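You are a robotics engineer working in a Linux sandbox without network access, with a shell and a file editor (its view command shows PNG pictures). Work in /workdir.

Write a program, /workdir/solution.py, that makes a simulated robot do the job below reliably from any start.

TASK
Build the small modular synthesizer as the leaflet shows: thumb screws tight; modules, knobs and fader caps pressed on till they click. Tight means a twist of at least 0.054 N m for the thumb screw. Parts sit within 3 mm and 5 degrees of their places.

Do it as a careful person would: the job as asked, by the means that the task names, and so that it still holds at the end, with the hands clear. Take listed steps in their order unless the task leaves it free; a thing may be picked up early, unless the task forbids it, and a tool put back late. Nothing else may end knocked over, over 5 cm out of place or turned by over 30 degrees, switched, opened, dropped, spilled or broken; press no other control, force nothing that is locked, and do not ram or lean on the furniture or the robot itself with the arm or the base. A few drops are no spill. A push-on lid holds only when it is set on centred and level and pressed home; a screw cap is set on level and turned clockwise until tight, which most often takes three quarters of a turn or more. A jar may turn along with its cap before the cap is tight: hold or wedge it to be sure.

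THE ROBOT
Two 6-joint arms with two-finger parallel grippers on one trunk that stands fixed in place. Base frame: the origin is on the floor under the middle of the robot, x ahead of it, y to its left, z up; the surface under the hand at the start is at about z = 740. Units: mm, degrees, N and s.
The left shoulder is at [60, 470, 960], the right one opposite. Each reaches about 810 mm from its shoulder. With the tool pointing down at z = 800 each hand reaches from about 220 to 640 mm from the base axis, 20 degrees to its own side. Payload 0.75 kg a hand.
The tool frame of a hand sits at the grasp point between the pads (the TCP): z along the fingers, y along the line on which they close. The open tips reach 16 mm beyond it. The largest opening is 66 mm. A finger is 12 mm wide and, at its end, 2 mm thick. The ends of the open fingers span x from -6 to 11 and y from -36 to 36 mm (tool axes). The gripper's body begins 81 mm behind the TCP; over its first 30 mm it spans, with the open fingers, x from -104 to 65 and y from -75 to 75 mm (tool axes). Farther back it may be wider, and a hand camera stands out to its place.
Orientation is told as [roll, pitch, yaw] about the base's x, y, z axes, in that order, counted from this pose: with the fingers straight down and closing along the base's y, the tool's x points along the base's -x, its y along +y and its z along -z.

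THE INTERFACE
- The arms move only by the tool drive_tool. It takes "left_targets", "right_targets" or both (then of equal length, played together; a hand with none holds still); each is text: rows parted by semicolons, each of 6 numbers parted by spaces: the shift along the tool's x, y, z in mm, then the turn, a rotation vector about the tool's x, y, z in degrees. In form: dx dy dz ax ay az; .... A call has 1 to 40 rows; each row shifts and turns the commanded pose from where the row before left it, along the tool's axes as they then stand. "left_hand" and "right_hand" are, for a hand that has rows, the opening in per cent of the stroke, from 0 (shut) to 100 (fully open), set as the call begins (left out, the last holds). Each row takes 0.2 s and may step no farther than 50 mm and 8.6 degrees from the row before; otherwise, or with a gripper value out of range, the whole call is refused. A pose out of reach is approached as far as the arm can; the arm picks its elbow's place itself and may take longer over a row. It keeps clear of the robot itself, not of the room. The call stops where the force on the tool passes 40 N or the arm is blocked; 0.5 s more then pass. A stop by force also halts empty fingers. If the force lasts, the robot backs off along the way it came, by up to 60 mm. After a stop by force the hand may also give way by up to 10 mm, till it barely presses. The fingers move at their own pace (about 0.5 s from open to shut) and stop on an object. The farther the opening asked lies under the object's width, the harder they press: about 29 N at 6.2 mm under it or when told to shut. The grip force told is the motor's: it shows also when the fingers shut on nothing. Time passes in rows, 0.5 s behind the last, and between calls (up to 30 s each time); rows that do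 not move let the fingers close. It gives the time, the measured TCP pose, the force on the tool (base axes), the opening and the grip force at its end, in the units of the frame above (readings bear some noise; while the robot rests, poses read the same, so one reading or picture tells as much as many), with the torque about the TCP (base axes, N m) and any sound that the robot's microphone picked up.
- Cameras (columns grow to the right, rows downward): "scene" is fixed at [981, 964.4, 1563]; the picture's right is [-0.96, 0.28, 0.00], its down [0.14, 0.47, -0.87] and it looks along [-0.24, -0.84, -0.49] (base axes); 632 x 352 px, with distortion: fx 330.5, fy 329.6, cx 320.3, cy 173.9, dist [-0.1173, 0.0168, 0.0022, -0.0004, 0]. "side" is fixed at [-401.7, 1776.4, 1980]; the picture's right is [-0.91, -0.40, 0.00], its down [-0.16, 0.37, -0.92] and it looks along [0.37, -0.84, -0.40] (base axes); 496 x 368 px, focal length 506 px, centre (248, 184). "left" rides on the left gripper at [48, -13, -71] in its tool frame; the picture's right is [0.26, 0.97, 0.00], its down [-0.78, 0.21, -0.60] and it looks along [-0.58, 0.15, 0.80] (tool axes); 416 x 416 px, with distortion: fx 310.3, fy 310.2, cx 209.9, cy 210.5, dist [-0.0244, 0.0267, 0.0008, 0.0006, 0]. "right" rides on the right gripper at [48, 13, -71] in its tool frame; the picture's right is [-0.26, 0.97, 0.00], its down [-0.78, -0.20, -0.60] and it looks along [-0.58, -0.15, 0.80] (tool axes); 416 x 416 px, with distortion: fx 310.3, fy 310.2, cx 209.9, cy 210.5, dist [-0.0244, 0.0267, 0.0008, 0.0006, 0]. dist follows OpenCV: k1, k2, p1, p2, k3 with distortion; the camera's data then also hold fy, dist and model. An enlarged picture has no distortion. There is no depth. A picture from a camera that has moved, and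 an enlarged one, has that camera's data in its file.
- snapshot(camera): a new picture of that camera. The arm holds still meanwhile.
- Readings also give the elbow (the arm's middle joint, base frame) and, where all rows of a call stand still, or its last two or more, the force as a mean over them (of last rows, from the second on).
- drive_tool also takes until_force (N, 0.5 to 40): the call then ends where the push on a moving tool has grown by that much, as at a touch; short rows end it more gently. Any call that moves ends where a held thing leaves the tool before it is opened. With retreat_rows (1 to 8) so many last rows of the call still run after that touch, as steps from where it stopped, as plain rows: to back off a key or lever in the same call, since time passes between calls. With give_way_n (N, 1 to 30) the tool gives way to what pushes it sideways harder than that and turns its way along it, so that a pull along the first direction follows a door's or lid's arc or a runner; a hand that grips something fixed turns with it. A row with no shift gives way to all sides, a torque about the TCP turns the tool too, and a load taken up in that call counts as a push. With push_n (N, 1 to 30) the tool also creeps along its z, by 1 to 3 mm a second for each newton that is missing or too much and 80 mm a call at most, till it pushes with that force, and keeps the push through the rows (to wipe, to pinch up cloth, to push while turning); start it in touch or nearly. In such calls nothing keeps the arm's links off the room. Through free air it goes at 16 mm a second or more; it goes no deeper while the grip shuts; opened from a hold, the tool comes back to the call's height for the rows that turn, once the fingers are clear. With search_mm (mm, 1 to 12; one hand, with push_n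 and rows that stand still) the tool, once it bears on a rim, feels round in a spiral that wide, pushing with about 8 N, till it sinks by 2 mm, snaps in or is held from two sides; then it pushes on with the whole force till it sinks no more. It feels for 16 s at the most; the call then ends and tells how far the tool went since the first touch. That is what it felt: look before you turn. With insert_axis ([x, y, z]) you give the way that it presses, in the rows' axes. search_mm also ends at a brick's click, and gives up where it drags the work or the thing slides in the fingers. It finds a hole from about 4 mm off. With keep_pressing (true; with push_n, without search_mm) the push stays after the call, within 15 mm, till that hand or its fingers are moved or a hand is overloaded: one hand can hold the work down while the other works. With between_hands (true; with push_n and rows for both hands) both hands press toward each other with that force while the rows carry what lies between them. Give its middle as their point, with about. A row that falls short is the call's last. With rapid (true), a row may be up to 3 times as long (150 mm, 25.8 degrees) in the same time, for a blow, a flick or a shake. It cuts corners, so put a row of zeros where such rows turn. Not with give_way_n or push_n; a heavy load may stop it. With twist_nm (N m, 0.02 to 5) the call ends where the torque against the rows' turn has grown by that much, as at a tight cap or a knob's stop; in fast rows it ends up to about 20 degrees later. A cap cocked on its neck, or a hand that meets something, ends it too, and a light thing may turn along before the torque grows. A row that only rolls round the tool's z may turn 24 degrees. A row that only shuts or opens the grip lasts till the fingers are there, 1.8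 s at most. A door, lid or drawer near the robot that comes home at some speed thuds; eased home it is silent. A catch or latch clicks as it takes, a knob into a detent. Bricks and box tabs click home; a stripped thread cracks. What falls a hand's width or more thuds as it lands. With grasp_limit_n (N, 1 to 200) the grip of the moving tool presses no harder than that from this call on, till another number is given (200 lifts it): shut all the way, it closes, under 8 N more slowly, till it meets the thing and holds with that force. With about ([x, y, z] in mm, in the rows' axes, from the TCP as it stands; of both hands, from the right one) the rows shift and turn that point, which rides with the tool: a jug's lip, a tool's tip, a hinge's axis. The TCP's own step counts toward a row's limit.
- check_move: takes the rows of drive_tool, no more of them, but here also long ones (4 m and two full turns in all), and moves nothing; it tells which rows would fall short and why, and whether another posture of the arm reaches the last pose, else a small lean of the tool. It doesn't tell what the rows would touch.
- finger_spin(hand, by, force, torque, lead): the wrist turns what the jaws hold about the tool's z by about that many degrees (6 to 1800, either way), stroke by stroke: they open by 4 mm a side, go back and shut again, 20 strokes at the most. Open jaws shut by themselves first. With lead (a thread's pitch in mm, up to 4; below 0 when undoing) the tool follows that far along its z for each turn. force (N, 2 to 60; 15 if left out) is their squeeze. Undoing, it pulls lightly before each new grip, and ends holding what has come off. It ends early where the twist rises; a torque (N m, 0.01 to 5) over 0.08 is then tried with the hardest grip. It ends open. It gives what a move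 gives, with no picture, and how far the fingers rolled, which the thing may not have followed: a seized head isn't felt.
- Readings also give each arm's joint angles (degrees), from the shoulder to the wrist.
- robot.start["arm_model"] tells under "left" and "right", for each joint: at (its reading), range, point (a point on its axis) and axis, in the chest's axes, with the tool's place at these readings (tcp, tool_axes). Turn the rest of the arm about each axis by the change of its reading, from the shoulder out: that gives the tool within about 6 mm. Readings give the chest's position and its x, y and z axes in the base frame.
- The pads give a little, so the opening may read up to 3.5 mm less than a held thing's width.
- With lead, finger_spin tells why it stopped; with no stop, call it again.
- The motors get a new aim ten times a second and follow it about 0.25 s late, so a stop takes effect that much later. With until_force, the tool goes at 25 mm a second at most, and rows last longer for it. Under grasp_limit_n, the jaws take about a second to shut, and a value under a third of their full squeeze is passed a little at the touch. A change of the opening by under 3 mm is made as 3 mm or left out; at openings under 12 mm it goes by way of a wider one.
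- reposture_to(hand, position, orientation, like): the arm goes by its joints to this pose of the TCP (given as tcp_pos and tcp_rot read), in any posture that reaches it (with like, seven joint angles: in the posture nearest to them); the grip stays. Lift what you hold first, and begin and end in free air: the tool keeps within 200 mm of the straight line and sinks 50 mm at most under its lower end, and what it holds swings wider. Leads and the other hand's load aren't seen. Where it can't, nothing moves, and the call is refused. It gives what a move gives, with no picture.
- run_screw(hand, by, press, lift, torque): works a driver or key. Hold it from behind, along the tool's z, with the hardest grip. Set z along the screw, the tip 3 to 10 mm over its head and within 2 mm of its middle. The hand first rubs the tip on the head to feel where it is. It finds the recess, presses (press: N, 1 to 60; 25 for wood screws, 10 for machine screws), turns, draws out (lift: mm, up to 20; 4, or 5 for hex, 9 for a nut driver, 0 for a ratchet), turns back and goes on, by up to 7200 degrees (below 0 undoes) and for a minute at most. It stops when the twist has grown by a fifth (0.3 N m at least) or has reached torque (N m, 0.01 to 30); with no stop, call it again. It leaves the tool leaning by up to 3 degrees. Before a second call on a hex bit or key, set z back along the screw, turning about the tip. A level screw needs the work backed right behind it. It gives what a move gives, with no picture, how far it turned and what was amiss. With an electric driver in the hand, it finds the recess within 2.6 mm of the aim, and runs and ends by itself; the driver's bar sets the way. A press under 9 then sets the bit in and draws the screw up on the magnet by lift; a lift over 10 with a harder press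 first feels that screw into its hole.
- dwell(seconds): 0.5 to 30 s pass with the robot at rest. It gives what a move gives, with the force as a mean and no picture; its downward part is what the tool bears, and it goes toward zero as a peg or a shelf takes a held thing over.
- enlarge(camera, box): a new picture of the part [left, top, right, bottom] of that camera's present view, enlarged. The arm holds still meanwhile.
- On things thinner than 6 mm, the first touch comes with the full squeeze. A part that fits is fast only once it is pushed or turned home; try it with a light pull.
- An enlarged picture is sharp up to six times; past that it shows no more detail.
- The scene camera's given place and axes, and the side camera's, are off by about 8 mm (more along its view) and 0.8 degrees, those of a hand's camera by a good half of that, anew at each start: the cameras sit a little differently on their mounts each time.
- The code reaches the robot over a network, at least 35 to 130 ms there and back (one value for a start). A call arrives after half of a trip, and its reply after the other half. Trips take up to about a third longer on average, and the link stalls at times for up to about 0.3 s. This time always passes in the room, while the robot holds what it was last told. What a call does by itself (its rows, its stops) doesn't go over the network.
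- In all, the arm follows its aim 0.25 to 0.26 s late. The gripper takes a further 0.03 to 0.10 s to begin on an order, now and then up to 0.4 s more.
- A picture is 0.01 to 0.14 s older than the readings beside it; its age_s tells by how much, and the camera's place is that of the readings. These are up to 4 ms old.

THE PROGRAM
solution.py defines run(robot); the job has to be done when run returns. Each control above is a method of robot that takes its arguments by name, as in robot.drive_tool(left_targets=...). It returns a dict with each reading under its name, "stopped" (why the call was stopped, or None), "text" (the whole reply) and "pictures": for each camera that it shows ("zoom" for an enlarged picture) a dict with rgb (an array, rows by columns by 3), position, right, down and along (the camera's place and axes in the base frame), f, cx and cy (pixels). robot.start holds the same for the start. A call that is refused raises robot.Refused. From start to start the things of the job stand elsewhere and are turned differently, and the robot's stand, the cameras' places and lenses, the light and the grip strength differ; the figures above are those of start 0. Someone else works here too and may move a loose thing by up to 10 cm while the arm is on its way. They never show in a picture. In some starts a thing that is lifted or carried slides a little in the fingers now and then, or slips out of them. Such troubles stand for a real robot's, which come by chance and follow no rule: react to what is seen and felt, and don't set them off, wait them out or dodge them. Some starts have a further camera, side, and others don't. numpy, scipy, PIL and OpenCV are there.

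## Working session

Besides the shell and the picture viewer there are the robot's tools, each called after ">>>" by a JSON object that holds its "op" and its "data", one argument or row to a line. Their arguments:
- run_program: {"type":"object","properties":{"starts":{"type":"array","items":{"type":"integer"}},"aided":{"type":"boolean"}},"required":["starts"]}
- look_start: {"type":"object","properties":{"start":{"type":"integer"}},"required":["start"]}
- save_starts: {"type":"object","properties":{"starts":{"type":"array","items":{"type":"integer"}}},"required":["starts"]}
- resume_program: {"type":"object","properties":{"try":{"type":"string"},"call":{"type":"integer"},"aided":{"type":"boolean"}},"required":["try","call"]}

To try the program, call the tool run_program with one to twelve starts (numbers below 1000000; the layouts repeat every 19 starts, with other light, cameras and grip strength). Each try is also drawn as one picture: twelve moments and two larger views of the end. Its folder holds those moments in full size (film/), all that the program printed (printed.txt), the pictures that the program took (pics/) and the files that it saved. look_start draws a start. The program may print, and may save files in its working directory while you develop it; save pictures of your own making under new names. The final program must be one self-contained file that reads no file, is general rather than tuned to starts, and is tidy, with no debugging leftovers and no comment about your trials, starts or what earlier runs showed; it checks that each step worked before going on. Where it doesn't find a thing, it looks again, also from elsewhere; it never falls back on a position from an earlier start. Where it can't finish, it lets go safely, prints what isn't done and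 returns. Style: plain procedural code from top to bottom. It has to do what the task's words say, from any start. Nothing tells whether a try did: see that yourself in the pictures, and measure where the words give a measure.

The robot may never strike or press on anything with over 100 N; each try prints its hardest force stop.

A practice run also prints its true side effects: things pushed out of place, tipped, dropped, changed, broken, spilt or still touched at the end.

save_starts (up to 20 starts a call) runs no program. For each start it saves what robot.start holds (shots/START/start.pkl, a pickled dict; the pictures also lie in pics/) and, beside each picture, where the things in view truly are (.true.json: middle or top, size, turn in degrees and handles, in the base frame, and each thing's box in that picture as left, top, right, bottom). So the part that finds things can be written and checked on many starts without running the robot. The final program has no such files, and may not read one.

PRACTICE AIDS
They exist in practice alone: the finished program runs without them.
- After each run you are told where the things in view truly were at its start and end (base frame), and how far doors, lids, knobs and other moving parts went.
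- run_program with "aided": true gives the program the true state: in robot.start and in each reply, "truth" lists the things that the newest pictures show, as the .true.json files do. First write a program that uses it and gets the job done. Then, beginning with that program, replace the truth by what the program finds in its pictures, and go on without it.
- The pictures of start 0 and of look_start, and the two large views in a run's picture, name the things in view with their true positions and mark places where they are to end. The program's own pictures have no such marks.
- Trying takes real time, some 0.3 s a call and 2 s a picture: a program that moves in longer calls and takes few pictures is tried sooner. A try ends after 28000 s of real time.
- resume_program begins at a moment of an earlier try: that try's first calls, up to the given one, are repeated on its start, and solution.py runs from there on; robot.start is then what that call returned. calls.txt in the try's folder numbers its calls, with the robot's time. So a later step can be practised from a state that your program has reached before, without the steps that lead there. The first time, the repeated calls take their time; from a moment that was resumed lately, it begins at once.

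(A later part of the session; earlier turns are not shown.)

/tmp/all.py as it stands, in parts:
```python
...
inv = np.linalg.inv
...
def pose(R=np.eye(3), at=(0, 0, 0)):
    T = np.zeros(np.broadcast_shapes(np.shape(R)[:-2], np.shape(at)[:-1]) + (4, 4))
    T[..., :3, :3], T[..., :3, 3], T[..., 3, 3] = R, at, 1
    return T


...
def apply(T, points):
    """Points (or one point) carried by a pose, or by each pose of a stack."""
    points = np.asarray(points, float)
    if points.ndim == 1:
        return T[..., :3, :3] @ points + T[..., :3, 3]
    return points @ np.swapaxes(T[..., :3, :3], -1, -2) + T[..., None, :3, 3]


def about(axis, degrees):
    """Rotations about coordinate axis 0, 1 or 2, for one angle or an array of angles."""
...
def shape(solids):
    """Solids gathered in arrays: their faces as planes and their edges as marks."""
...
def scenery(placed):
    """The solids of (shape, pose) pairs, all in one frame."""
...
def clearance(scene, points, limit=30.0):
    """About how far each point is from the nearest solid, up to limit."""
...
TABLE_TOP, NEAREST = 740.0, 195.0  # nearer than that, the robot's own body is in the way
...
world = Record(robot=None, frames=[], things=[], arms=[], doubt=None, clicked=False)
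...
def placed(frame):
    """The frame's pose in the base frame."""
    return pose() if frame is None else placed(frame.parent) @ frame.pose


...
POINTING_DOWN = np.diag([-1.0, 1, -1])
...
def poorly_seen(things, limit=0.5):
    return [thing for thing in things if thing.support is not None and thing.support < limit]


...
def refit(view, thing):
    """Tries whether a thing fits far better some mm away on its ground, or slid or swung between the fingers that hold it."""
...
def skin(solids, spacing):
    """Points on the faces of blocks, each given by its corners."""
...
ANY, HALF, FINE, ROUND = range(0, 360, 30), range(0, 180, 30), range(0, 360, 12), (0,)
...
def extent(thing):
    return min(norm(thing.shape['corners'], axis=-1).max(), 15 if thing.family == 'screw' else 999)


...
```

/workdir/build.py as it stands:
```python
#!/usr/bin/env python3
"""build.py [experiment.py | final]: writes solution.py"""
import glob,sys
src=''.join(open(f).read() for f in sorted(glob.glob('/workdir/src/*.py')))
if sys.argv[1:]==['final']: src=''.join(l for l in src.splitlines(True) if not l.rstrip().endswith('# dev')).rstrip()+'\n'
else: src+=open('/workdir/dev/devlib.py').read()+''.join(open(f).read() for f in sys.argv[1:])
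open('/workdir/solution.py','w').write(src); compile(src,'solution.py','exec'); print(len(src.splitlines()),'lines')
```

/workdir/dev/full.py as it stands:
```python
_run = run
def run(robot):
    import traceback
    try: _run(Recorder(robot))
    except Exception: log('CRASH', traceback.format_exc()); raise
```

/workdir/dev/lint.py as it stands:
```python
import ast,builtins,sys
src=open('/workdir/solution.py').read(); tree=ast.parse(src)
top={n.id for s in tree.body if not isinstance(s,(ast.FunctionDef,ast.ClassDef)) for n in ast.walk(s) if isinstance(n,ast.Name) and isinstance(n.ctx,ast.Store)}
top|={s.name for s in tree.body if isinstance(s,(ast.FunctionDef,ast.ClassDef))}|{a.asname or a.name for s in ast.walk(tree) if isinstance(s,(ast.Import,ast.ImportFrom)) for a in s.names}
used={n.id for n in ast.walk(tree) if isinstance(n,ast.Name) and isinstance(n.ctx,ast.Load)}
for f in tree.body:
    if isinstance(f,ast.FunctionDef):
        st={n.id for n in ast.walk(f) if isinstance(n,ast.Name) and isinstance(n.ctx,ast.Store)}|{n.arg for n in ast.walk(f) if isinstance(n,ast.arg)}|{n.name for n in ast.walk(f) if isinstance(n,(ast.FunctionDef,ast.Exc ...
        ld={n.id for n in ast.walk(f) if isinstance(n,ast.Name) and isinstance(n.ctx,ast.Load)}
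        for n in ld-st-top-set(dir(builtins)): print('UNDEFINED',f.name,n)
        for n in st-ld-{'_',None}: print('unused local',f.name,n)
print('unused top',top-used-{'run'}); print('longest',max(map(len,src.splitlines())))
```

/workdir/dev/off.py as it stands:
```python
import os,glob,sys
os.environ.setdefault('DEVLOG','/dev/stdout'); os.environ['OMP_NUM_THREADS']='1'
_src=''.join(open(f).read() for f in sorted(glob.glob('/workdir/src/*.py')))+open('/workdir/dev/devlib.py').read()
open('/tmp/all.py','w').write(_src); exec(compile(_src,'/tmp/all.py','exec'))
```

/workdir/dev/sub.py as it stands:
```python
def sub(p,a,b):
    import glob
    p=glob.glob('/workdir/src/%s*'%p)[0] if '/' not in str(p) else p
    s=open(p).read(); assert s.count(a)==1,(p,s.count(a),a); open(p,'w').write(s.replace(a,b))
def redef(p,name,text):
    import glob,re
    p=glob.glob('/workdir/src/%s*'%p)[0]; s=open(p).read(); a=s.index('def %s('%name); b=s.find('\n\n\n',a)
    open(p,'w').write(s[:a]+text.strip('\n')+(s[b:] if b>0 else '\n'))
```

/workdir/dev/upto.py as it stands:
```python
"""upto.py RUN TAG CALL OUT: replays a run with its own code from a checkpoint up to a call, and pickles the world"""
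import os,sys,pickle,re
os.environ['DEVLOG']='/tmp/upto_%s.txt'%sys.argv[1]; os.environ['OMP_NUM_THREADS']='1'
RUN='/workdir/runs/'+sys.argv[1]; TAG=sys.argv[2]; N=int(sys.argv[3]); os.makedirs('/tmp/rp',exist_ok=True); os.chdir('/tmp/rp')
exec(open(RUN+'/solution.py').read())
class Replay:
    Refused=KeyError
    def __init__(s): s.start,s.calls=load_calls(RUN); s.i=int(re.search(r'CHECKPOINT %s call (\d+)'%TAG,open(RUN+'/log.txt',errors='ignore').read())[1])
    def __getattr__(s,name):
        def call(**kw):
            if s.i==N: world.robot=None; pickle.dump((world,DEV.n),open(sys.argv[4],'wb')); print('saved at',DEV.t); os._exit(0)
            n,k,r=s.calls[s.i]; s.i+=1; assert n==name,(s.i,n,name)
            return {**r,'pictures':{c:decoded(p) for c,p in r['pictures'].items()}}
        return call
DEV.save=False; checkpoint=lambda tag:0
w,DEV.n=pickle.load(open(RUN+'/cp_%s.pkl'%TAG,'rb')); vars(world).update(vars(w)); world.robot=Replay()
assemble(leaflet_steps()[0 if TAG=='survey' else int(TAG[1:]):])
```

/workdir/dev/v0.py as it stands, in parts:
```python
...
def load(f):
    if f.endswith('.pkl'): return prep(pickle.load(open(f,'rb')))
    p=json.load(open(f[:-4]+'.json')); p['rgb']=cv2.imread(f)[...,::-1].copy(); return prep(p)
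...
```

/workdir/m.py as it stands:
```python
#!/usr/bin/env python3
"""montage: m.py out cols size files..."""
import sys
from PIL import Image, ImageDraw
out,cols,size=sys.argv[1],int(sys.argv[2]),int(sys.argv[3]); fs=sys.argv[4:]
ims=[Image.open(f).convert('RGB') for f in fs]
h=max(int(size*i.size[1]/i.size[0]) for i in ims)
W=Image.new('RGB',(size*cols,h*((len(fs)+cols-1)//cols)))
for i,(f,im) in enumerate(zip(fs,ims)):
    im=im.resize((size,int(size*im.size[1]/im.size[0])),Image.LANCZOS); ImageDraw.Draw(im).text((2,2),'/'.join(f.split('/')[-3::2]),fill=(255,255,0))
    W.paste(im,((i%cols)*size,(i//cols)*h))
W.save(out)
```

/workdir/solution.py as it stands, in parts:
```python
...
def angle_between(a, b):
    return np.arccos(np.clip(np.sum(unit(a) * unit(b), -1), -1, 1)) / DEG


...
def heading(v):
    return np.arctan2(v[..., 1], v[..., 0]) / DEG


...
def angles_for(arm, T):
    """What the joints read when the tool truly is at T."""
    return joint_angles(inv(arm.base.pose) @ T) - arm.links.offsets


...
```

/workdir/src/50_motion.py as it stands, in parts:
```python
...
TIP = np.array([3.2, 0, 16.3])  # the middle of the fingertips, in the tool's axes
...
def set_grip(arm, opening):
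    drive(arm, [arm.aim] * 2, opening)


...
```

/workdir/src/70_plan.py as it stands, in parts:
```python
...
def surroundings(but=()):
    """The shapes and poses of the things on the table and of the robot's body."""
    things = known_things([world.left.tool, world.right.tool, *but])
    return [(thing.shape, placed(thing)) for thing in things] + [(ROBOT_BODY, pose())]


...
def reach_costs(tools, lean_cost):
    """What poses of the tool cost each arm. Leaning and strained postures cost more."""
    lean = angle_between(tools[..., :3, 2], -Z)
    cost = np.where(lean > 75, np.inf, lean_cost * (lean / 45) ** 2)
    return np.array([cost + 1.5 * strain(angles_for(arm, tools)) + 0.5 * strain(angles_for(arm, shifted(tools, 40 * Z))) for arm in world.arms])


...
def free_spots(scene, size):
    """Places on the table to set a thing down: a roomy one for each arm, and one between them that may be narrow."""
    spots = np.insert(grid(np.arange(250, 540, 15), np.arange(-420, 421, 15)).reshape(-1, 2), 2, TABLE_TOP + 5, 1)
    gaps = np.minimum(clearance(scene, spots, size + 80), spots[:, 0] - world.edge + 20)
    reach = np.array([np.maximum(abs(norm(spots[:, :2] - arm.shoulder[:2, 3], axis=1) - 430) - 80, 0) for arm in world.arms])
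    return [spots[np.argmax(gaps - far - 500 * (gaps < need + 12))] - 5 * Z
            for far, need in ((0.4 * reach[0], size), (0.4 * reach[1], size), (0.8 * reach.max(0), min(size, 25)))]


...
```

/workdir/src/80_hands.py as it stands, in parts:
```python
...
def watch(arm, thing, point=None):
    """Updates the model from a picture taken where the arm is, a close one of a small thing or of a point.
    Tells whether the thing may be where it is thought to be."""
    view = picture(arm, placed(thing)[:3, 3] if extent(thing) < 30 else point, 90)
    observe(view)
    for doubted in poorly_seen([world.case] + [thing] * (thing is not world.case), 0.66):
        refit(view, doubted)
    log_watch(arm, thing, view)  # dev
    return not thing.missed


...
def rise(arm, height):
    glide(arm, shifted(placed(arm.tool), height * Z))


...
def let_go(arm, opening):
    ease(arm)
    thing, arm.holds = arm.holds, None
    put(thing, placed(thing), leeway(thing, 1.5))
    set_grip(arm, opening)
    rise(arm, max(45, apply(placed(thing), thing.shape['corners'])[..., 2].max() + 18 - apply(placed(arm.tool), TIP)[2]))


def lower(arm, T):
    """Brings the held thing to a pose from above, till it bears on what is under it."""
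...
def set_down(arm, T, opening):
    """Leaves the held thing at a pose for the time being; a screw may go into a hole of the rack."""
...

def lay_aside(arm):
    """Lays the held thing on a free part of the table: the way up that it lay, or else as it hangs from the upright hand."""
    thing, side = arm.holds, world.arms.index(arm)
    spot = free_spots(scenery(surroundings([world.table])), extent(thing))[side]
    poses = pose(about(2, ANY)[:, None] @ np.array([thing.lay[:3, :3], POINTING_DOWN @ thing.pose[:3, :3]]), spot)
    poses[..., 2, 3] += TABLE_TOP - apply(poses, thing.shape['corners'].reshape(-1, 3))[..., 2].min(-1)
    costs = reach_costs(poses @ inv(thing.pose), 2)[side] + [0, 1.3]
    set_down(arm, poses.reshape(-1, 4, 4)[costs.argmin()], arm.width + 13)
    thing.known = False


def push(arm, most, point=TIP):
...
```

```bash
cd /workdir && python3 - <<'E'
exec(open('dev/sub.py').read())
sub('80',"""    set_grip(arm, opening)
    rise(arm, 45)


def lower""","""    set_grip(arm, opening)
    rise(arm, max(45, apply(placed(thing), thing.shape['corners'])[..., 2].max() + 18 - apply(placed(arm.tool), TIP)[2]))


def lower""")
E
grep -n "^def apply" -A4 src/10*; dev/seg 032_start112 255 372 " \. [lr] \|rel " 190 | sed 's/lag \[[^]]*\]//; s/-\?1_finger:[0-9.]*//g' | grep -a "cheek" | tail -24
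```

```text
47:def apply(T, points):
48-    """Points (or one point) carried by a pose, or by each pose of a stack."""
49-    points = np.asarray(points, float)
50-    if points.ndim == 1:
51-        return T[..., :3, :3] @ points + T[..., :3, 3]
 261.1 view 81 look     board:0.91 cheek:1.00 cap:1.00
 265.8 view 83 look     board:0.86 cheek:0.93
 268.7 view 84 look     board:0.92 cheek:1.00
 274.3 view 86 look     board:1.00 cheek:0.96
 279.7 view 88 look     board:0.81 cheek:0.52
 283.1 view 89 look     board:0.88 cheek:1.00
 288.9 view 91 look     board:1.00 cheek:0.93
 339.6 STEP 0 cheek
 339.6 plan cheek [ 424.7 -307. 772.1] yaw -0.2 tilt 0.3 cost 0.1 checks 9 r [ 425. -307. 772.] lean 0/0 op 13 > r [ 390. -152. 771.] lean 0/-0 op 13
 346.9 view 112 watch     case:0.91 board:0.88 cheek:0.97 cheek:1.00 screw:0.75
 346.9 cheek [ 424.9 -306.9 771.5] yaw -0.1 tilt 0.5 in tool [ 1.16 -1.19 62.78] [-0. -0. -1.]
 354.1 GRIP cheek 15.2 16 [-0.45 0.05 -0.5 ]
 354.1 REFIT cheek True 0.88 [-4.41 0.02 1.51 -0.35 1.65 -0.2 ]
 354.1 view 113 watch     case:0.95 board:0.99 cheek:0.16 screw:0.71
 354.1 cheek [ 424.8 -302.2 770. ] yaw 0.5 tilt 2.2 in tool [-4.83 0.24 17.14] [-0.01 -0.02 -1. ]
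 359.7 view 114 watch     case:0.89 board:0.61 cheek:0.76 screw:0.61 screw:0.79
 359.7 cheek [ 387. -159.4 818.4] yaw 83.2 tilt 2.2 in tool [-5.65 -0.12 17.37] [ 0.03 -0.02 -1. ]
 363.2 view 115 watch     case:0.85 board:0.78 cheek:0.78 screw:0.76 screw:0.82
 363.2 cheek [ 390. -156.8 793.4] yaw 82.6 tilt 2.1 in tool [-5.05 0.21 17.77] [-0. -0.05 -1. ]
 370.8 PECK cheek [0. 0. 0.] [ 0.23 -0.47 15.11 1.05 -0.44 -0.09] [-9. -7. 10.]
```

```bash
cd /workdir; dev/seg 032_start105 380 660 " \. [lr] \|rel " 170 | sed 's/lag \[[^]]*\]//; s/-\?1_finger:[0-9.]*//g' | grep -a "cheek\|MISHAP" | awk 'NR<=22 || /PECK|MISHAP|REFIT|plan|fits/' | head -50; grep -ah "REFIT cheek True" runs/03[12]_*/log.txt | cut -c1-100 | head -30; grep -n "^def refit" -A22 src/40*
```

```text
 382.1 PECK cheek [0. 0. 0.] [ 0.14 0.46 -0.86 -0.18 1.7 -0.18] [-4. -6. 10.]
 382.1 view 115 watch     case:0.91 board:0.83 cheek:1.00 blue_knob:0.90 screw:0.75
 382.1 cheek [420.8 -19.8 769.9] yaw 89.7 tilt 1.6 in tool [ 0.88 0.11 16.62] [ 0.04 -0.03 -1. ]
 386.3 view 116 watch     case:0.89 board:0.68 cheek:0.81 blue_knob:0.77 screw:0.81
 386.3 cheek [420.2 -19.3 770.5] yaw 89.2 tilt 0.7 in tool [ 0.73 2.88 54.57] [ 0.01 -0.06 -1. ]
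 386.3 LEFT cheek [-0.28 -0.21 -0.41 -0.05 -0.68 -0.05] False
 388.0 view 117 watch     case:0.87 board:0.61 cheek:1.00 blue_knob:0.77 screw:0.85
 396.3 STEP 1 cheek
 396.3 plan cheek [624.2 -85. 763.1] yaw 0.1 tilt 0.3 cost 6.6 checks 8 r [624. -85. 763.] lean 33/14 op 13 > r [265. 0. 763.] lean 30/0 op 13 > l [265. 0. 763.] lean 0/0
 404.7 view 118 watch     board:0.93 cheek:0.73
 404.7 cheek [625.5 -85.1 762.8] yaw -180.0 tilt 0.4 in tool [-19.93 -6.34 66.07] [ 0.51 0.24 -0.82]
 414.8 GRIP cheek 15.1 16 [ 0.76 -0.05 -0.35]
 414.8 view 119 watch     board:1.00 cheek:0.78
 414.8 cheek [631.7 -86.4 762.9] yaw 171.3 tilt 15.4 in tool [ 8.8 -0.15 23.19] [ 0.52 -0. -0.85]
 420.5 view 120 watch     case:0.90 cheek:0.78
 420.5 cheek [267.3 -1. 789.6] yaw -179.3 tilt 1.8 in tool [ 8.91 -0.31 22.97] [ 0.51 -0. -0.86]
 430.2 REFIT cheek False 0.76 [0. 0. 0. 0. 0. 0.]
 430.2 view 121 watch     case:0.84 cheek:0.03 red_knob:0.84
 430.2 cheek [267.3 0.6 762.3] yaw -179.8 tilt 1.4 in tool [-12.5 2.06 60.71] [ 0.5 0.01 -0.86]
 430.2 plan cheek [267.3 0.6 764.5] yaw -179.8 tilt 1.4 cost 0.1 checks 6 l [267. 1. 765.] lean 1/0 op 13 > l [423. 263. 771.] lean 0/0 op 13
 438.9 REFIT cheek False 0.8 [0. 0. 0. 0. 0. 0.]
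 438.9 view 122 watch     case:0.90 board:0.84 cheek:0.00 red_knob:0.82 blue_knob:0.92 yellow_knob:0.97
 452.8 REFIT cheek True 0.83 [ 4.02 -0.58 2.62 -0.45 -5.65 -1.5 ]
 462.2 PECK cheek [0. 0. 0.] [ 1.81 1.2 22.05 -0.18 0.14 0.05] [ 2. -1. 8.]
 472.1 PECK cheek [0. 0. 0.] [-0.11 0.59 22.3 -0.37 -0.81 0.05] [-3. 1. 8.]
 482.9 PECK cheek [0. 0. 0.] [ 0.25 0.88 22.42 0.42 -0.75 0.08] [ 2. -1. 10.]
 492.8 PECK cheek [ 0. -2.04 0. ] [-0.46 -1.14 22.14 0.08 -0.54 0.15] [-4. 4. 10.]
 502.7 PECK cheek [0.63 1.82 0. ] [ 0.77 2.6 22.23 0.5 -0.63 -0.12] [-4. 4. 8.]
 509.6 PECK cheek [-1.1 -0.47 0. ] [-0.8 -0.45 22.14 0.71 0.37 -0.15] [-8. 4. 9.]
 518.5 PECK cheek [ 1.09 -1.53 0. ] [ 1.35 -0.79 21.86 0.75 -0.67 -0.05] [-6. 4. 15.]
 526.3 PECK cheek [-0.49 3.19 0. ] [ 0.47 4.29 21.38 0.72 -0.65 -0.01] [-8. 4. 13.]
 538.2 PECK cheek [-0.52 -3.52 0. ] [-0.25 -2.87 21.57 0.08 0.28 0.21] [-6. 3. 13.]
 548.0 PECK cheek [1.45 2.04 0. ] [ 1.07 2.99 21.96 0.83 -0.36 0.28] [-7. 4. 8.]
 559.0 PECK cheek [-1.79 0.76 0. ] [-1.24 0.41 21.65 1.33 -0.47 0.12] [-4. 1. 8.]
 560.2 MISHAP the cheek doesn't go in
 562.4 MISHAP a place is out of reach
 564.9 MISHAP a place is out of reach
 567.1 MISHAP a place is out of reach
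 567.9 plan cheek [429.2 265.3 913.5] yaw -91.1 tilt 3.2 cost 0.1 checks 6 l [429. 265. 913.] lean 3/-1 op 13 > l [424. 262. 771.] lean 0/0 op 13
 569.6 REFIT cheek False 0.6 [0. 0. 0. 0. 0. 0.]
 575.2 fits cheek s0.21 a0.44 [418. 240. 772.] tilt 89 hz 90 hx 17 | s0.08 a0.33 [447. 246. 755.] tilt 90 hz 89 hx -133
 624.1 MISHAP the cheek slipped out of the fingers
 638.8 fits cheek s0.80 a0.45 [477. 345. 758.] tilt 92 hz 96 hx -45 | s0.42 a0.13 [479. 331. 753.] tilt 9 hz -89 hx 96
 638.8 plan cheek [477. 345.1 757.7] yaw -45.4 tilt 92.1 cost 11.9 checks 156 l [477. 345. 758.] lean 32/5 op 13 > l [385. 105. 810.] lean 60/0 op 13 > r [385. 105. 810.]
 646.4 REFIT cheek False 0.69 [0. 0. 0. 0. 0. 0.]
 657.3 REFIT cheek True 0.96 [-3.02 -0.22 7.41 0.35 -2.6 0.35]
 548.0 REFIT cheek True 0.9 [ 4.91 -0.39 -3.56 -0.99 -0.08 -0.04]
 410.1 REFIT cheek True 0.91 [ 4.69  0.44 -3.03  1.23  0.68  0.59]
 479.9 REFIT cheek True 0.93 [ 2.99  0.64  4.18 -0.3   4.31 -0.36]
 452.8 REFIT cheek True 0.83 [ 4.02 -0.58  2.62 -0.45 -5.65 -1.5 ]
 657.3 REFIT cheek True 0.96 [-3.02 -0.22  7.41  0.35 -2.6   0.35]
 354.1 REFIT cheek True 0.88 [-4.41  0.02  1.51 -0.35  1.65 -0.2 ]
242:def refit(view, thing):
243-    """Tries whether a thing fits far better some mm away on its ground, or slid or swung between the fingers that hold it."""
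244-    saved, T, marks, held = belief(), thing.pose, thing.marks, is_held(thing)
245-    doubt = (1.5, 0.3, 1.5, 1, 6, 1) if held else leeway(thing, 1.5) * [1, 1, 0.2, 0.2, 0.2, 1]
246-    starts = [shifted(T, a * X + b * (Z if held else Y)) for a, b in itertools.product(range(-10, 11, 5), repeat=2)]
247-    starts += [pose(about(1, swing), PADS) @ shifted(T, -PADS) for swing in (-50, -35, -20, 20, 35, 50) if held]
248-    fits = [(max(thing.support + 0.2, 0.6), False, saved)]
249-    for start in starts:
250-        restore(saved)
251-        put(thing, placed(thing.parent) @ start, doubt, thing.parent)
252-        fit(view, [thing])
253-        fits.append(((thing.support or 0) * min(thing.marks / (0.8 * marks), 1) - norm((thing.pose - T)[:3, 3]) / 200, True, belief()))
254-    _, better, best = max(fits, key=lambda one: one[0])
255-    restore(best)
256-    thing.missed &= not better
257-    log('REFIT', thing.name, better, round(_, 2), step_between(T, thing.pose))  # dev
258-
259-
```

```bash
cd /workdir; sed -n 205,241p src/40*; cd runs/032_start105; python3 ../../m.py /tmp/a.png 3 420 v120.jpg v121.jpg v122.jpg v123.jpg v124.jpg v126.jpg
```

```text
    found = (strength[best] > 0) & (abs(misses[best]) < 0.3 + 2 * noise)
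    plainness = np.minimum(norm(np.log(edges.beyond / edges.behind), axis=1), 1)
    for owner in np.unique(edges.owner):
        things[owner].marks = plainness[edges.owner == owner].sum()
        if things[owner].marks > 10:
            things[owner].support = np.average(found, weights=plainness * (edges.owner == owner))
    view.edges, view.found = edges, found  # dev
    return None


def landmarks():
    return [thing for thing in known_things() if thing.family != 'finger']


def poorly_seen(things, limit=0.5):
    return [thing for thing in things if thing.support is not None and thing.support < limit]


def observe(view):
    """Fits all known things. One that doesn't match may have been nudged; if not, it is left out and noted as missed."""
    saved, things = belief(), landmarks()
    fit(view, things)
    doubted, missing = poorly_seen(things), []
    for _ in range(2 if doubted else 0):
        restore(saved)
        for thing in doubted:
            if thing not in missing:
                loosen(thing, (2, 0.3, 2, 1, 6, 1) if is_held(thing) else np.minimum(leeway(thing, 3), (3, 3, 0.3, 0.5, 0.5, 3)))
        fit(view, [thing for thing in things if thing not in missing])
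        missing = poorly_seen(doubted, 0.6)
        if not missing:
            break
    for thing in things:
        if thing.support is not None:
            thing.missed = thing.support < 0.38
```

View /tmp/a.png

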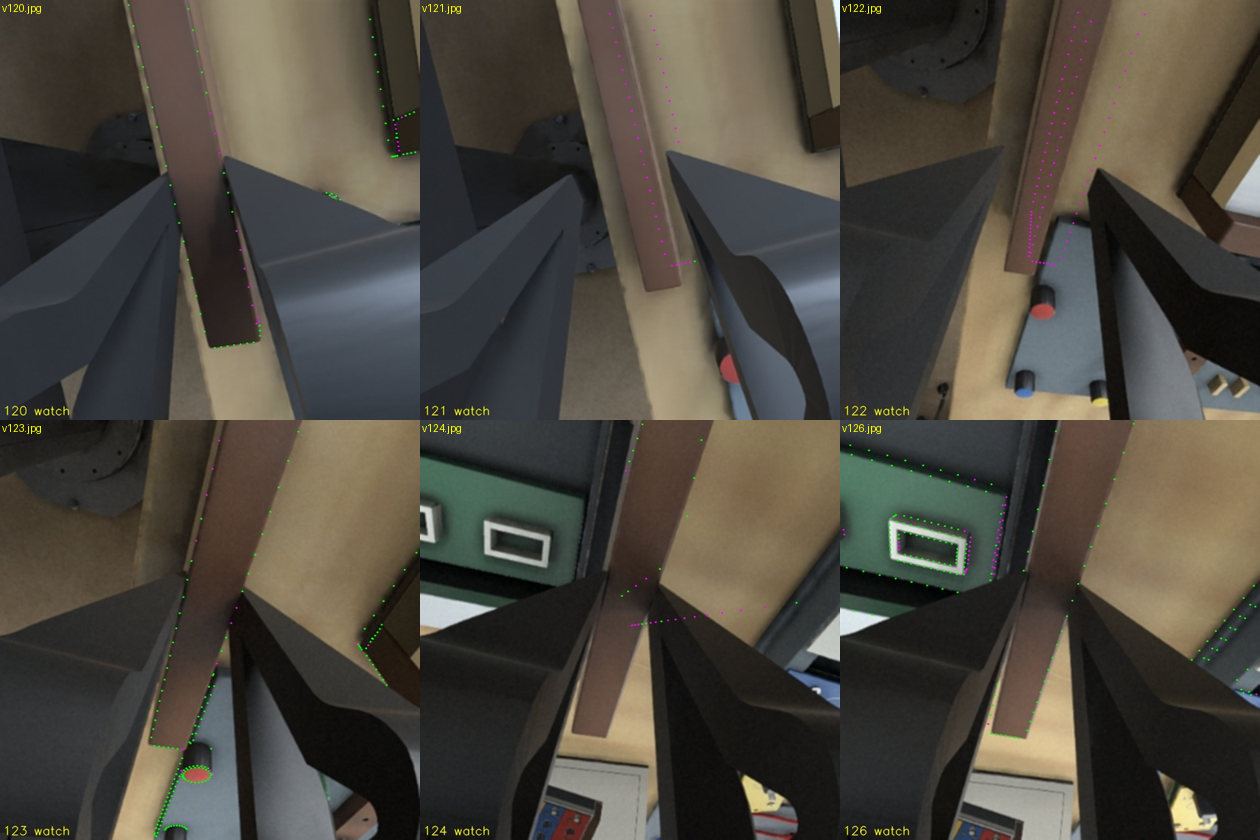

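```bash
cd /workdir; for f in $(grep -al "REFIT cheek True" runs/03[12]_*/log.txt); do echo == $f; grep -a "REFIT cheek True\|PECK cheek\|GRIP cheek\|LAID" $f | grep -a -B1 -A2 "REFIT" | cut -c1-110; done 2>&1 | head -40; dev/seg 032_start105 444 456 " \. [lr] \|rel " 170 | sed 's/-\?1_finger:[0-9.]*//g'; python3 m.py /tmp/a.png 3 500 runs/032_start105/v125.jpg runs/032_start112/v113.jpg runs/032_start112/v114.jpg
```

```text
== runs/031_start76/log.txt
 542.5 GRIP cheek 15.1 16 [ 0.25 -0.84 -0.3 ]
 548.0 REFIT cheek True 0.9 [ 4.91 -0.39 -3.56 -0.99 -0.08 -0.04]
 559.4 PECK cheek [0. 0. 0.] [ 0.04  0.63 21.77  0.51 -0.61  0.08] [-12.   9.  14.]
 570.3 PECK cheek [0. 0. 0.] [-0.91  0.91 21.92 -0.3  -0.9   0.11] [-3.  4. 10.]
== runs/031_start81/log.txt
 410.1 GRIP cheek 15.2 16 [-0.63  0.28 -0.65]
 410.1 REFIT cheek True 0.91 [ 4.69  0.44 -3.03  1.23  0.68  0.59]
 420.1 LAID [ 0.76  1.12  4.79  0.75 -0.49 -0.62]
 439.6 GRIP cheek 15.2 16 [ 0.29 -0.93 -0.01]
== runs/031_start87/log.txt
 479.9 GRIP cheek 15.1 16 [0.92 0.27 0.12]
 479.9 REFIT cheek True 0.93 [ 2.99  0.64  4.18 -0.3   4.31 -0.36]
 499.9 PECK cheek [0. 0. 0.] [ 0.07  3.35 14.98 -0.23 -1.   -0.08] [-5.  6. 13.]
 514.3 PECK cheek [0. 0. 0.] [-0.86  1.72 14.81 -0.61 -1.16  0.29] [0. 2. 9.]
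== runs/032_start105/log.txt
 447.1 GRIP cheek 15.1 16 [ 1.05 -1.05  1.37]
 452.8 REFIT cheek True 0.83 [ 4.02 -0.58  2.62 -0.45 -5.65 -1.5 ]
 462.2 PECK cheek [0. 0. 0.] [ 1.81  1.2  22.05 -0.18  0.14  0.05] [ 2. -1.  8.]
 472.1 PECK cheek [0. 0. 0.] [-0.11  0.59 22.3  -0.37 -0.81  0.05] [-3.  1.  8.]
--
 657.3 GRIP cheek 45.4 46 [-1.44  0.35  0.19]
 657.3 REFIT cheek True 0.96 [-3.02 -0.22  7.41  0.35 -2.6   0.35]
 669.6 LAID [ 1.98 -2.72  6.83  0.03 -0.19 -1.04]
 692.5 GRIP cheek 15.1 16 [-0.5   0.52  0.53]
== runs/032_start112/log.txt
 354.1 GRIP cheek 15.2 16 [-0.45  0.05 -0.5 ]
 354.1 REFIT cheek True 0.88 [-4.41  0.02  1.51 -0.35  1.65 -0.2 ]
 370.8 PECK cheek [0. 0. 0.] [ 0.23 -0.47 15.11  1.05 -0.44 -0.09] [-9. -7. 10.]
 384.2 PECK cheek [0. 0. 0.] [ 0.19  0.68 16.27 -0.81  1.3   0.14] [-3. -6. 10.]
 444.9 . l 2 [265.9 1. 786.1] lag [ 0. -0.1 0.15 -0.08 -0.13 0.09] F [ 2. -4. 2.] w 28.8 0.1
 445.9 . l 2 [265.3 1.3 778.2] lag [-0. 0.24 0.07 0.04 -0.18 0.07] F [-1. -0. 3.] w 28.8 0.1
 447.1 . l 2 [265. 1.7 777.7] lag [-0.02 0.26 0.03 0.12 -0.15 0.05] F [-2. 6. 4.] w 15.1 27.3
 447.1 GRIP cheek 15.1 16 [ 1.05 -1.05 1.37]
 447.1 view 123 watch     case:0.94 board:0.98 cheek:0.82 red_knob:0.87 blue_knob:1.00
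 447.1 cheek [264.9 0.5 763.4] yaw -179.1 tilt 1.0 in tool [-1.3 -0.24 14. ] [ 0.01 0.02 -1. ]
 449.1 . l 6 [263.7 1.7 814.4] lag [ 0.01 -1.58 -0.68 0.15 0.34 0.03] F [ 0. -2. -7.] w 15.1 27.3
 452.8 . l 15 [422. 269.3 835.2] lag [-0.46 0.67 0.39 1.28 -0.39 -1.17] F [ 1. -1. 2.] w 15.1 27.2
 452.8 REFIT cheek True 0.83 [ 4.02 -0.58 2.62 -0.45 -5.65 -1.5 ]
 452.8 view 124 watch     case:0.82 blue_module:0.79 white_module:1.00 holder:1.00 cheek:0.40
 452.8 cheek [417.4 268.4 817.8] yaw -91.5 tilt 0.8 in tool [ 4.3 -0.97 17.06] [ 0.04 -0. -1. ]
 455.0 . l 2 [426.6 269.3 825. ] lag [-0.06 0.07 -0.53 0.33 0.26 -0.23] F [-8. 5. 0.] w 15.1 27.2
 456.0 . l 2 [429.5 268.9 820.1] lag [ 0.03 0.43 -0.17 -0.15 -0.02 0.19] F [-3. 2. 1.] w 15.1 26.9
```

View /tmp/a.png

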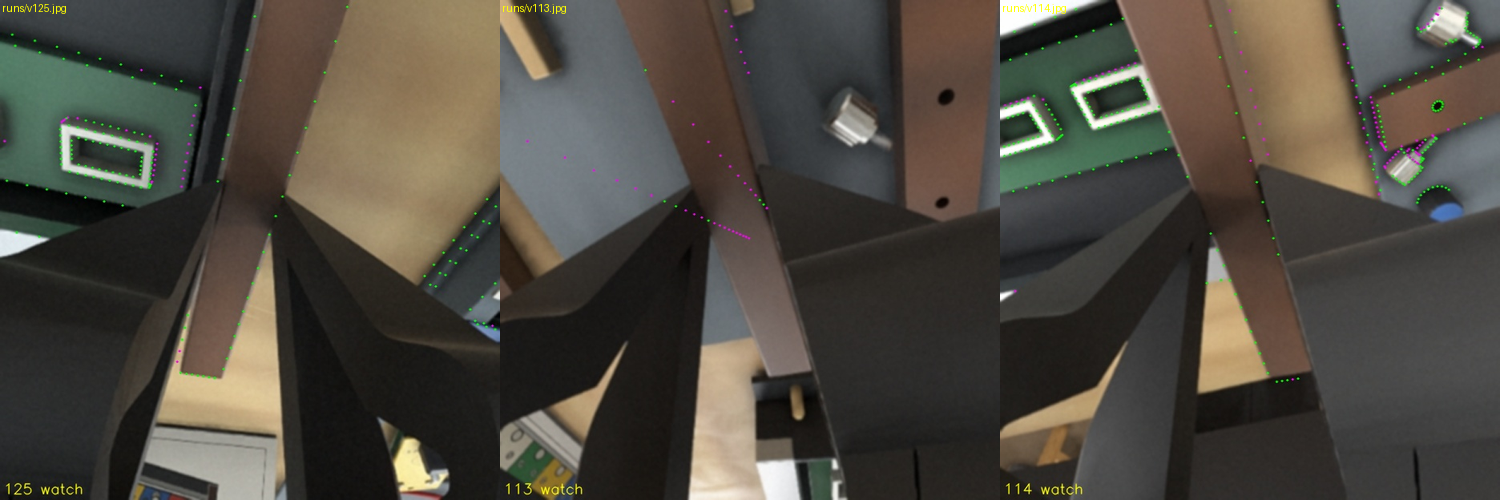

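```bash
cd /workdir; cat dev/perr.py | head -30; python3 dev/perr.py cheek 031_start76 031_start87 2>&1 | cut -c1-170 | head -24
```

```text
"""perr.py FAMILY RUN...: estimated against true offset at each peck (aided runs)"""
import sys,re
exec(open('/workdir/dev/off.py').read())
for run in sys.argv[2:]:
    start,calls=load_calls('/workdir/runs/'+run); from_checkpoint('/workdir/runs/%s/cp_survey.pkl'%run,None)
    P={}
    for l in open('/workdir/runs/%s/log.txt'%run,errors='ignore'):
        m=re.match(r'\s*([\d.]+) PECK (.*?) \[(.*?)\] \[(.*?)\]',l)
        if m and m[2].endswith(sys.argv[1]): P[m[1]]=(m[2],np.array(m[4].split(),float))
    case=board=None
    for name,kw,r in calls:
        if name in('snapshot','enlarge'):
            arm=getattr(world,kw['camera']); tool=placed(arm.tool); tr=r.get('truth') or []
            case=next((t for t in tr if NAMES.get(t['name'])=='case'),case)
            board=next((t for t in tr if t['name']=='knob board'),board); continue
        take_readings(r); t='%.1f'%r['time']
        if t in P:
            k,est=P.pop(t); c=[x for x in tr if NAMES.get(x['name'])==k]
            if not c: continue
            x=min(c,key=lambda x:norm(x['centre']-tool[:3,3])); D=placed(arm.tool)@inv(tool)
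            C=true_pose(case)[1]
            if C is None: continue
            p=apply(inv(C),apply(D,np.array(x['centre'],float)))
            s=min((s for kk,s in leaflet_steps() if kk==k),key=lambda s:norm(s[:2,3]-p[:2])); o=p-s[:3,3]
            w='case'
            if norm(o[:2])>15 and board:
                C=true_pose(board)[1]; w='rack'
                if C is None: continue
                p=apply(inv(C),apply(D,np.array(x['centre'],float)))
                o=min([p-np.multiply(h,(f,1,1))-(0,0,8.5) for h in RACK_HOLES for f in (1,-1)],key=norm)
76 485.0 r case lean 2 est [-0.6 -0.3  0.2  0.1] true [-0.2  0.4 -0.1 -0.6] err [ 0.5  0.7 -0.2 -0.7] tilt 1
76 559.4 l case lean 3 est [ 0.6 -0.  21.8  0.1] true [ 4.   0.  17.5 -0.2] err [ 3.4  0.  -4.3 -0.3] tilt 2
76 570.3 l case lean 6 est [ 0.9  0.9 21.9  0.1] true [ 3.3  1.  17.9 -0.2] err [ 2.4  0.1 -4.  -0.3] tilt 1
76 580.2 l case lean 6 est [ 0.8 -0.1 22.4  0.2] true [ 3.4 -0.5 18.1 -0.2] err [ 2.6 -0.4 -4.3 -0.4] tilt 1
76 591.1 l case lean 4 est [ 0.8  1.4 22.1  0.2] true [ 4.4  2.  17.2 -0.3] err [ 3.6  0.6 -4.9 -0.6] tilt 2
76 601.1 l case lean 3 est [ 2.4  0.1 22.2  0.1] true [ 5.3  0.4 18.2 -0.7] err [ 2.8  0.4 -4.  -0.8] tilt 1
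76 617.0 l case lean 2 est [-0.3 -0.3  3.9 -0.1] true [ 3.2 -0.6 -0.1 -1.1] err [ 3.5 -0.3 -4.  -1. ] tilt 1
87 330.5 r case lean 3 est [-0.2 -0.4 -1.5 -0. ] true [ 0.6 -1.8 -1.1 -0.9] err [ 0.8 -1.4  0.4 -0.9] tilt 2
87 499.9 l case lean 5 est [ 3.4  0.  15.  -0.1] true [-4.4  0.1 17.3 -1.5] err [-7.7  0.1  2.3 -1.4] tilt 4
87 514.3 l case lean 7 est [ 1.7  0.9 14.8  0.3] true [-5.   0.5 16.8 -1. ] err [-6.7 -0.4  2.  -1.3] tilt 0
87 530.1 l case lean 9 est [ 1.3  0.6 15.  -0.1] true [-5.1 -0.1 17.  -1.9] err [-6.4 -0.8  2.  -1.8] tilt 1
87 542.6 l case lean 10 est [-0.6  0.9 15.1  0.2] true [-7.3  1.2 18.  -1.1] err [-6.7  0.4  2.9 -1.3] tilt 1
87 557.0 l case lean 12 est [ 3.2  0.6 15.4 -0.1] true [-2.5 -0.1 17.8 -1.6] err [-5.8 -0.7  2.5 -1.5] tilt 1
87 571.7 l case lean 12 est [ 0.5  2.2 15.6 -0.1] true [-4.3  2.3 17.8 -1.6] err [-4.8  0.1  2.2 -1.5] tilt 1
87 585.1 l case lean 12 est [-1.1  0.3 15.7  0.1] true [-5.8  0.1 17.9 -1.6] err [-4.7 -0.2  2.2 -1.7] tilt 2
87 602.7 l case lean 13 est [ 5.1  1.2 -2.   0.2] true [ 1.   1.2  0.4 -1.3] err [-4.1 -0.   2.5 -1.5] tilt 1
```

```bash
cd /workdir && grep -n "^def pose" -A9 src/10* && grep -n "^def apply" -A7 src/10* && grep -n "^ANY\|^FINE\|ANY, \|, ANY" src/* | head -3 && python3 - <<'E'
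exec(open('dev/sub.py').read())
sub('80',"""    for doubted in poorly_seen([world.case] + [thing] * (thing is not world.case), 0.66):
        refit(view, doubted)
""","""    for doubted in poorly_seen([world.case] + [thing] * (thing is not world.case), 0.66):
        if not (doubted is arm.holds and doubted.family == 'cheek'):  # too little of a held cheek shows
            refit(view, doubted)
""")
sub('70',"""    return [spots[np.argmax(gaps - far - 500 * (gaps < need + 12))] - 5 * Z
            for far, need in ((0.4 * reach[0], size), (0.4 * reach[1], size), (0.8 * reach.max(0), min(size, 25)))]
""","""    return [spots[np.argmax(gaps - weight * far - 500 * (gaps < need + 12) - 600 * (far > 100))] - 5 * Z
            for far, weight, need in ((reach[0], 0.4, size), (reach[1], 0.4, size), (reach.max(0), 0.8, min(size, 25)))]
""")
redef('80','lay_aside','''def lay_aside(arm):
    """Lays the held thing on a free part of the table: the way up that it lay, or else as it hangs from the upright hand."""
    thing, scene = arm.holds, scenery(surroundings([world.table]))
    turns = about(2, ANY)[:, None] @ np.array([thing.lay[:3, :3], POINTING_DOWN @ thing.pose[:3, :3]])
    poses, outside = np.array([pose(turns, spot) for spot in free_spots(scene, extent(thing))]), skin(thing.shape['corners'], 25)
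    poses[..., 2, 3] += TABLE_TOP - apply(poses, outside)[..., 2].min(-1)
    gaps = np.minimum(clearance(scene, apply(poses, outside), 30), apply(poses, outside)[..., 0] - world.edge).min(-1)
    costs = reach_costs(poses @ inv(thing.pose), 2)[world.arms.index(arm)] + [0, 1.3] + (np.maximum(25 - gaps, 0) / 8) ** 2
    set_down(arm, poses.reshape(-1, 4, 4)[costs.argmin()], arm.width + 13)
    thing.known = False
''')
E
grep -n "^def clearance" -A16 src/*.py | cut -d- -f3- | head -24; grep -a "CHECKPOINT s1 " runs/032_start105/log.txt; grep -n " 562\.4" runs/032_start105/calls.txt
```

```text
27:def pose(R=np.eye(3), at=(0, 0, 0)):
28-    T = np.zeros(np.broadcast_shapes(np.shape(R)[:-2], np.shape(at)[:-1]) + (4, 4))
29-    T[..., :3, :3], T[..., :3, 3], T[..., 3, 3] = R, at, 1
30-    return T
31-
32-
33-def shifted(T, by):
34-    return pose(at=by) @ T
35-
36-
47:def apply(T, points):
48-    """Points (or one point) carried by a pose, or by each pose of a stack."""
49-    points = np.asarray(points, float)
50-    if points.ndim == 1:
51-        return T[..., :3, :3] @ points + T[..., :3, 3]
52-    return points @ np.swapaxes(T[..., :3, :3], -1, -2) + T[..., None, :3, 3]
53-
54-
src/60_find.py:4:ANY, HALF, FINE, ROUND = range(0, 360, 30), range(0, 180, 30), range(0, 360, 12), (0,)
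src/60_find.py:8:    'module': (MODULES, (UPRIGHT, 36, FINE), *((turn(tilt), 24, ANY) for tilt in (11 * X, -25 * X, 25 * Y, -25 * Y))),
src/60_find.py:10:    'screw': (['steel'], (UPRIGHT, 8.5, ROUND), (about(1, 90), 7, ANY), (OVERTURNED, 5.5, ROUND)),
src/10_geometry.py:190:def clearance(scene, points, limit=30.0):
    """About how far each point is from the nearest solid, up to limit."""
    flat = points.reshape(-1, 3)
    point, solid = np.nonzero(cdist(flat, scene['centre']) < scene['extent'] + limit)
    beyond = np.einsum('nij,nj->ni', scene['normals'][solid], flat[point]) - scene['offsets'][solid]
    k = np.flatnonzero(scene['radius'][solid] > 0)
    radial = norm(np.cross(flat[point[k]] - scene['centre'][solid[k]], scene['axis'][solid[k]]), axis=1)
    beyond[k, 0], beyond[k, 1:4] = radial - scene['radius'][solid[k]], -1e3
    gaps = np.full(len(flat), float(limit))
    np.minimum.at(gaps, point, norm(np.maximum(beyond, 0), axis=1) + np.minimum(beyond.max(1), 0))
    return gaps.reshape(points.shape[:-1])


 396.3 CHECKPOINT s1 call 259
407:407 562.4 s drive_tool
```

```bash
cd /workdir && python3 build.py dev/full.py && python3 dev/lint.py; timeout 400 python3 dev/upto.py 032_start105 s1 407 /tmp/w105.pkl
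cat > /tmp/q.py <<'E'
import os,sys,pickle
os.environ['DEVLOG']='/tmp/q.txt'; os.chdir('/tmp')
exec(open('/workdir/solution.py').read())
def set_down(arm,T,o):
    tool=T@inv(arm.holds.pose)
    print(arm.name,arm.holds.name,T[:3,3].round(),heading(T[:3,0]).round(),angle_between(T[:3,2],Z).round(),angles_for(arm,tool).round(),'edge',world.edge, 'gap',clearance(scenery(surroundings([world.table,arm.holds])),apply(T,skin(arm.holds.shape['corners'],10))).min().round())
for f in ('/tmp/w105.pkl','/tmp/w110.pkl','/tmp/w96.pkl'):
    w,_=pickle.load(open(f,'rb')); vars(world).update(vars(w))
    arm=[a for a in world.arms if a.holds][0]
    print(free_spots(scenery(surroundings([world.table])), extent(arm.holds)))
    lay_aside(arm)
E
python3 /tmp/q.py; head -20 dev/dry.py | cut -c1-200
```

```text
2227 lines
unused local recorded_views start
unused top {'time', 'wire', 'sheet', 'show_stats', 'true_pose', 'recorded_views', 'resume', 'colour_stats'}
longest 383
[array([280.,  30., 740.]), array([ 490., -420.,  740.]), array([265.,   0., 740.])]
left cheek [280.  30. 777.] 179.0 12.0 [-64.  39.  80.   1.  62.  26.] edge 236.0 gap 21.0
[array([505., 345., 740.]), array([ 535., -180.,  740.]), array([295.,  75., 740.])]
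right screw [ 535. -180.  747.] -151.0 91.0 [ 22.  49.  78.  41.  46. -96.] edge 283.2 gap 30.0
[array([535., 150., 740.]), array([ 490., -420.,  740.]), array([280.,   0., 740.])]
right screw [ 490. -420.  747.] -59.0 91.0 [ -12.   40.  101.   48.   56. -130.] edge 296.0 gap 30.0
import os; os.environ['DEVLOG']='/dev/null'
exec(open('/workdir/dev/off.py').read())
last={}
def log_plan(thing,ends,cost,checks): last['cost']=cost
def log(*a):
    if a[0]=='work pose': out.append('[W %.0f/%.0f %d,%d,%d]'%(a[1],a[2],a[3][0],a[3][1],a[4]))
for run in sys.argv[1:]:
    from_checkpoint(f'/workdir/runs/{run}/cp_survey.pkl',None); out=[]; case=world.case; t0=time.time(); done=set()
    for kind,seat in leaflet_steps():
        m=kind.endswith('module')
        if kind!='cheek' and m not in done: done.add(m); put(case,work_pose(m),0)
        things=[t for t in named(kind) if t.seat is None and t.known]; goal=placed(case)@seat; s=kind.split()[-1][:2]+':'
        things.sort(key=lambda thing: norm((placed(thing) - goal)[:3, 3]) - 500 * placed(thing)[2, 2])
        for thing in things:
            for k in range(5):
                put(thing, rested(scenery(surroundings([thing])), thing, placed(thing)), 0)
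                c=plan(thing,goal)
                if not c: s+='X'; break
                s+=('%.0f'%last['cost'] if k==0 else '')+c.arm.name[0]+"s"*int(c.width==3); put(thing,c.target,0)
                if c.final: break
```

```bash
cd /workdir && A=$(ls runs | grep "^032_" | tr '\n' ' '); B="031_start76 031_start81 031_start87 031_start88 031_start94 028_start41 028_start42 028_start44 031_start85 031_start89 031_start93 031_start78"; (timeout 560 python3 dev/dry.py $A > /tmp/dryA.txt 2>&1 & timeout 560 python3 dev/dry.py $B > /tmp/dryB.txt 2>&1; wait); cat /tmp/dryA.txt /tmp/dryB.txt | sed 's/\[W[^]]*\]//g; s/ [mkc][ona]:[0-3][lr]\b//g' | cut -c1-220
```

```text
032_start102 L 7 ch:0r ch:10rll   sc:1r sc:0r sc:0r sc:15rsrr sc:8rrr kn:7rrr ca:6rrr 33s
032_start103 L 8 ch:0r ch:2rl   sc:1r sc:8rrr sc:10rsrr sc:7rr sc:7rr ca:6rrr 26s
032_start104 L 9 ch:4r ch:5rl   sc:6rl sc:6rl sc:X14rr sc:X10rr sc:X!!screw [434.8 -89.8 755.7] yaw -157.8 tilt 90.0 kn:2rl kn:2rl kn:2rl kn:2rl ca:2rl ca:9rr 42s
032_start105 L 10 ch:0r ch:6rl   sc:3l sc:5l sc:5r sc:10rrr sc:X!!screw [ 445.9 -223.9  755.7] yaw 164.1 tilt 90.0 kn:2rl kn:2rl kn:2rl ca:2rl ca:8rrl 24s
032_start108 L 13 ch:0r ch:3rl   sc:0r sc:6rr sc:X7rr sc:XX!!screw [ 398.9 -438.4  755.8] yaw -13.4 tilt 90.0 sc:X!!screw [ 396.8 -356.   755.7] yaw -167.4 tilt 90.0 kn:6rr ca:12rr ca:8rr 68s
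032_start109 L 14 ch:0r ch:2rl   sc:0r sc:0r sc:13rrr sc:14rsrr sc:13rrr 73s
032_start110 L 15 ch:0r ch:6rl  mo:5l mo:X!!white module [497.5 180.5 776.1] yaw -1.9 tilt 0.3  sc:0r sc:0r sc:8rrr sc:13rsrrr sc:9rrr ca:9r 36s
032_start111 L 16 ch:0r ch:4rl   sc:0r sc:0r sc:8rrr sc:9rrr sc:7rr ca:15rr 40s
032_start112 L 17 ch:0r ch:11rll   sc:15rrr sc:10rr sc:6rr sc:22rsrrr sc:17rsl kn:10rlr ca:X!!cap [ 415.3 -423.4  748. ] yaw -95.9 tilt 180.0 70s
032_start95 L 0 ch:0r ch:2rl   sc:1r sc:0r sc:14rsrr sc:11rrr sc:11rrr ca:5rr 25s
032_start96 L 1 ch:0r ch:5rl   sc:3r sc:1r sc:0r sc:8rrr sc:10rsrr kn:6r kn:4r kn:6rrr ca:5rr 16s
032_start97 L 2 ch:1r ch:3rl   sc:2r sc:1r sc:8rrr sc:7rr sc:10rsrr kn:4r ca:5rr 16s
031_start76 L 0 ch:0r ch:2rl   sc:1r sc:0r sc:16rsrr sc:11rrr sc:10rrr ca:5rr 31s
031_start81 L 5 ch:1r ch:2rl   sc:3r sc:1r sc:0r sc:0r sc:0r kn:2rl kn:2rl kn:2rl 17s
031_start87 L 11 ch:0r ch:10rrl   sc:2r sc:1r sc:10rsrr sc:7rr sc:9rrr kn:2rl kn:2rl kn:6rr ca:5rr ca:7rrr 31s
031_start88 L 12 ch:0r ch:2rl   sc:1r sc:0r sc:11rrr sc:6rr sc:8rrr kn:3rl kn:6rrr ca:6rrr 26s
031_start94 L 18 ch:1r ch:2rl   sc:3r sc:1r sc:0r sc:0r sc:8rrr kn:2rl kn:2rl kn:2rl kn:6rr ca:7rrr ca:7rrr 26s
028_start41 L 3 ch:0r ch:2rl   sc:0r sc:12rrr sc:X13rrr sc:X12rrr sc:X!!screw [ 398.4 -332.5  755.8] yaw 151.7 tilt 90.0 ca:8r 64s
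028_start42 L 4 ch:0r ch:2rl   sc:0r sc:0r sc:0r sc:0r sc:0r ca:12r 28s
028_start44 L 6 ch:0r ch:2rl   sc:2r sc:1r sc:0r sc:10rsrr sc:7rr kn:2rl kn:2rl kn:2rl ca:7rrr 24s
031_start85 L 9 ch:4r ch:5rl   sc:6rl sc:6rl sc:X12rr sc:X10rr sc:X!!screw [433.9 -91.1 755.8] yaw 20.9 tilt 90.0 kn:2rl kn:2rl kn:2rl kn:2rl ca:2rl ca:9rr 41s
031_start89 L 13 ch:0r ch:3rl   sc:0r sc:6rr sc:X7rr sc:XX!!screw [ 400.7 -435.9  755.9] yaw 170.0 tilt 90.0 sc:X!!screw [ 397.4 -354.   755.8] yaw 13.3 tilt 90.0 kn:5rr ca:12rllr ca:8rr 61s
031_start93 L 17 ch:0r ch:11rll   sc:16rrr sc:10rr sc:6rr sc:22rsrrr sc:17rsl kn:11rlr ca:X!!cap [ 415.4 -424.7  748. ] yaw -96.2 tilt 180.0 69s
031_start78 L 2 ch:1r ch:3rl   sc:2r sc:1r sc:12rrr sc:8rr sc:27rsrrr kn:5r ca:9r 20s
```

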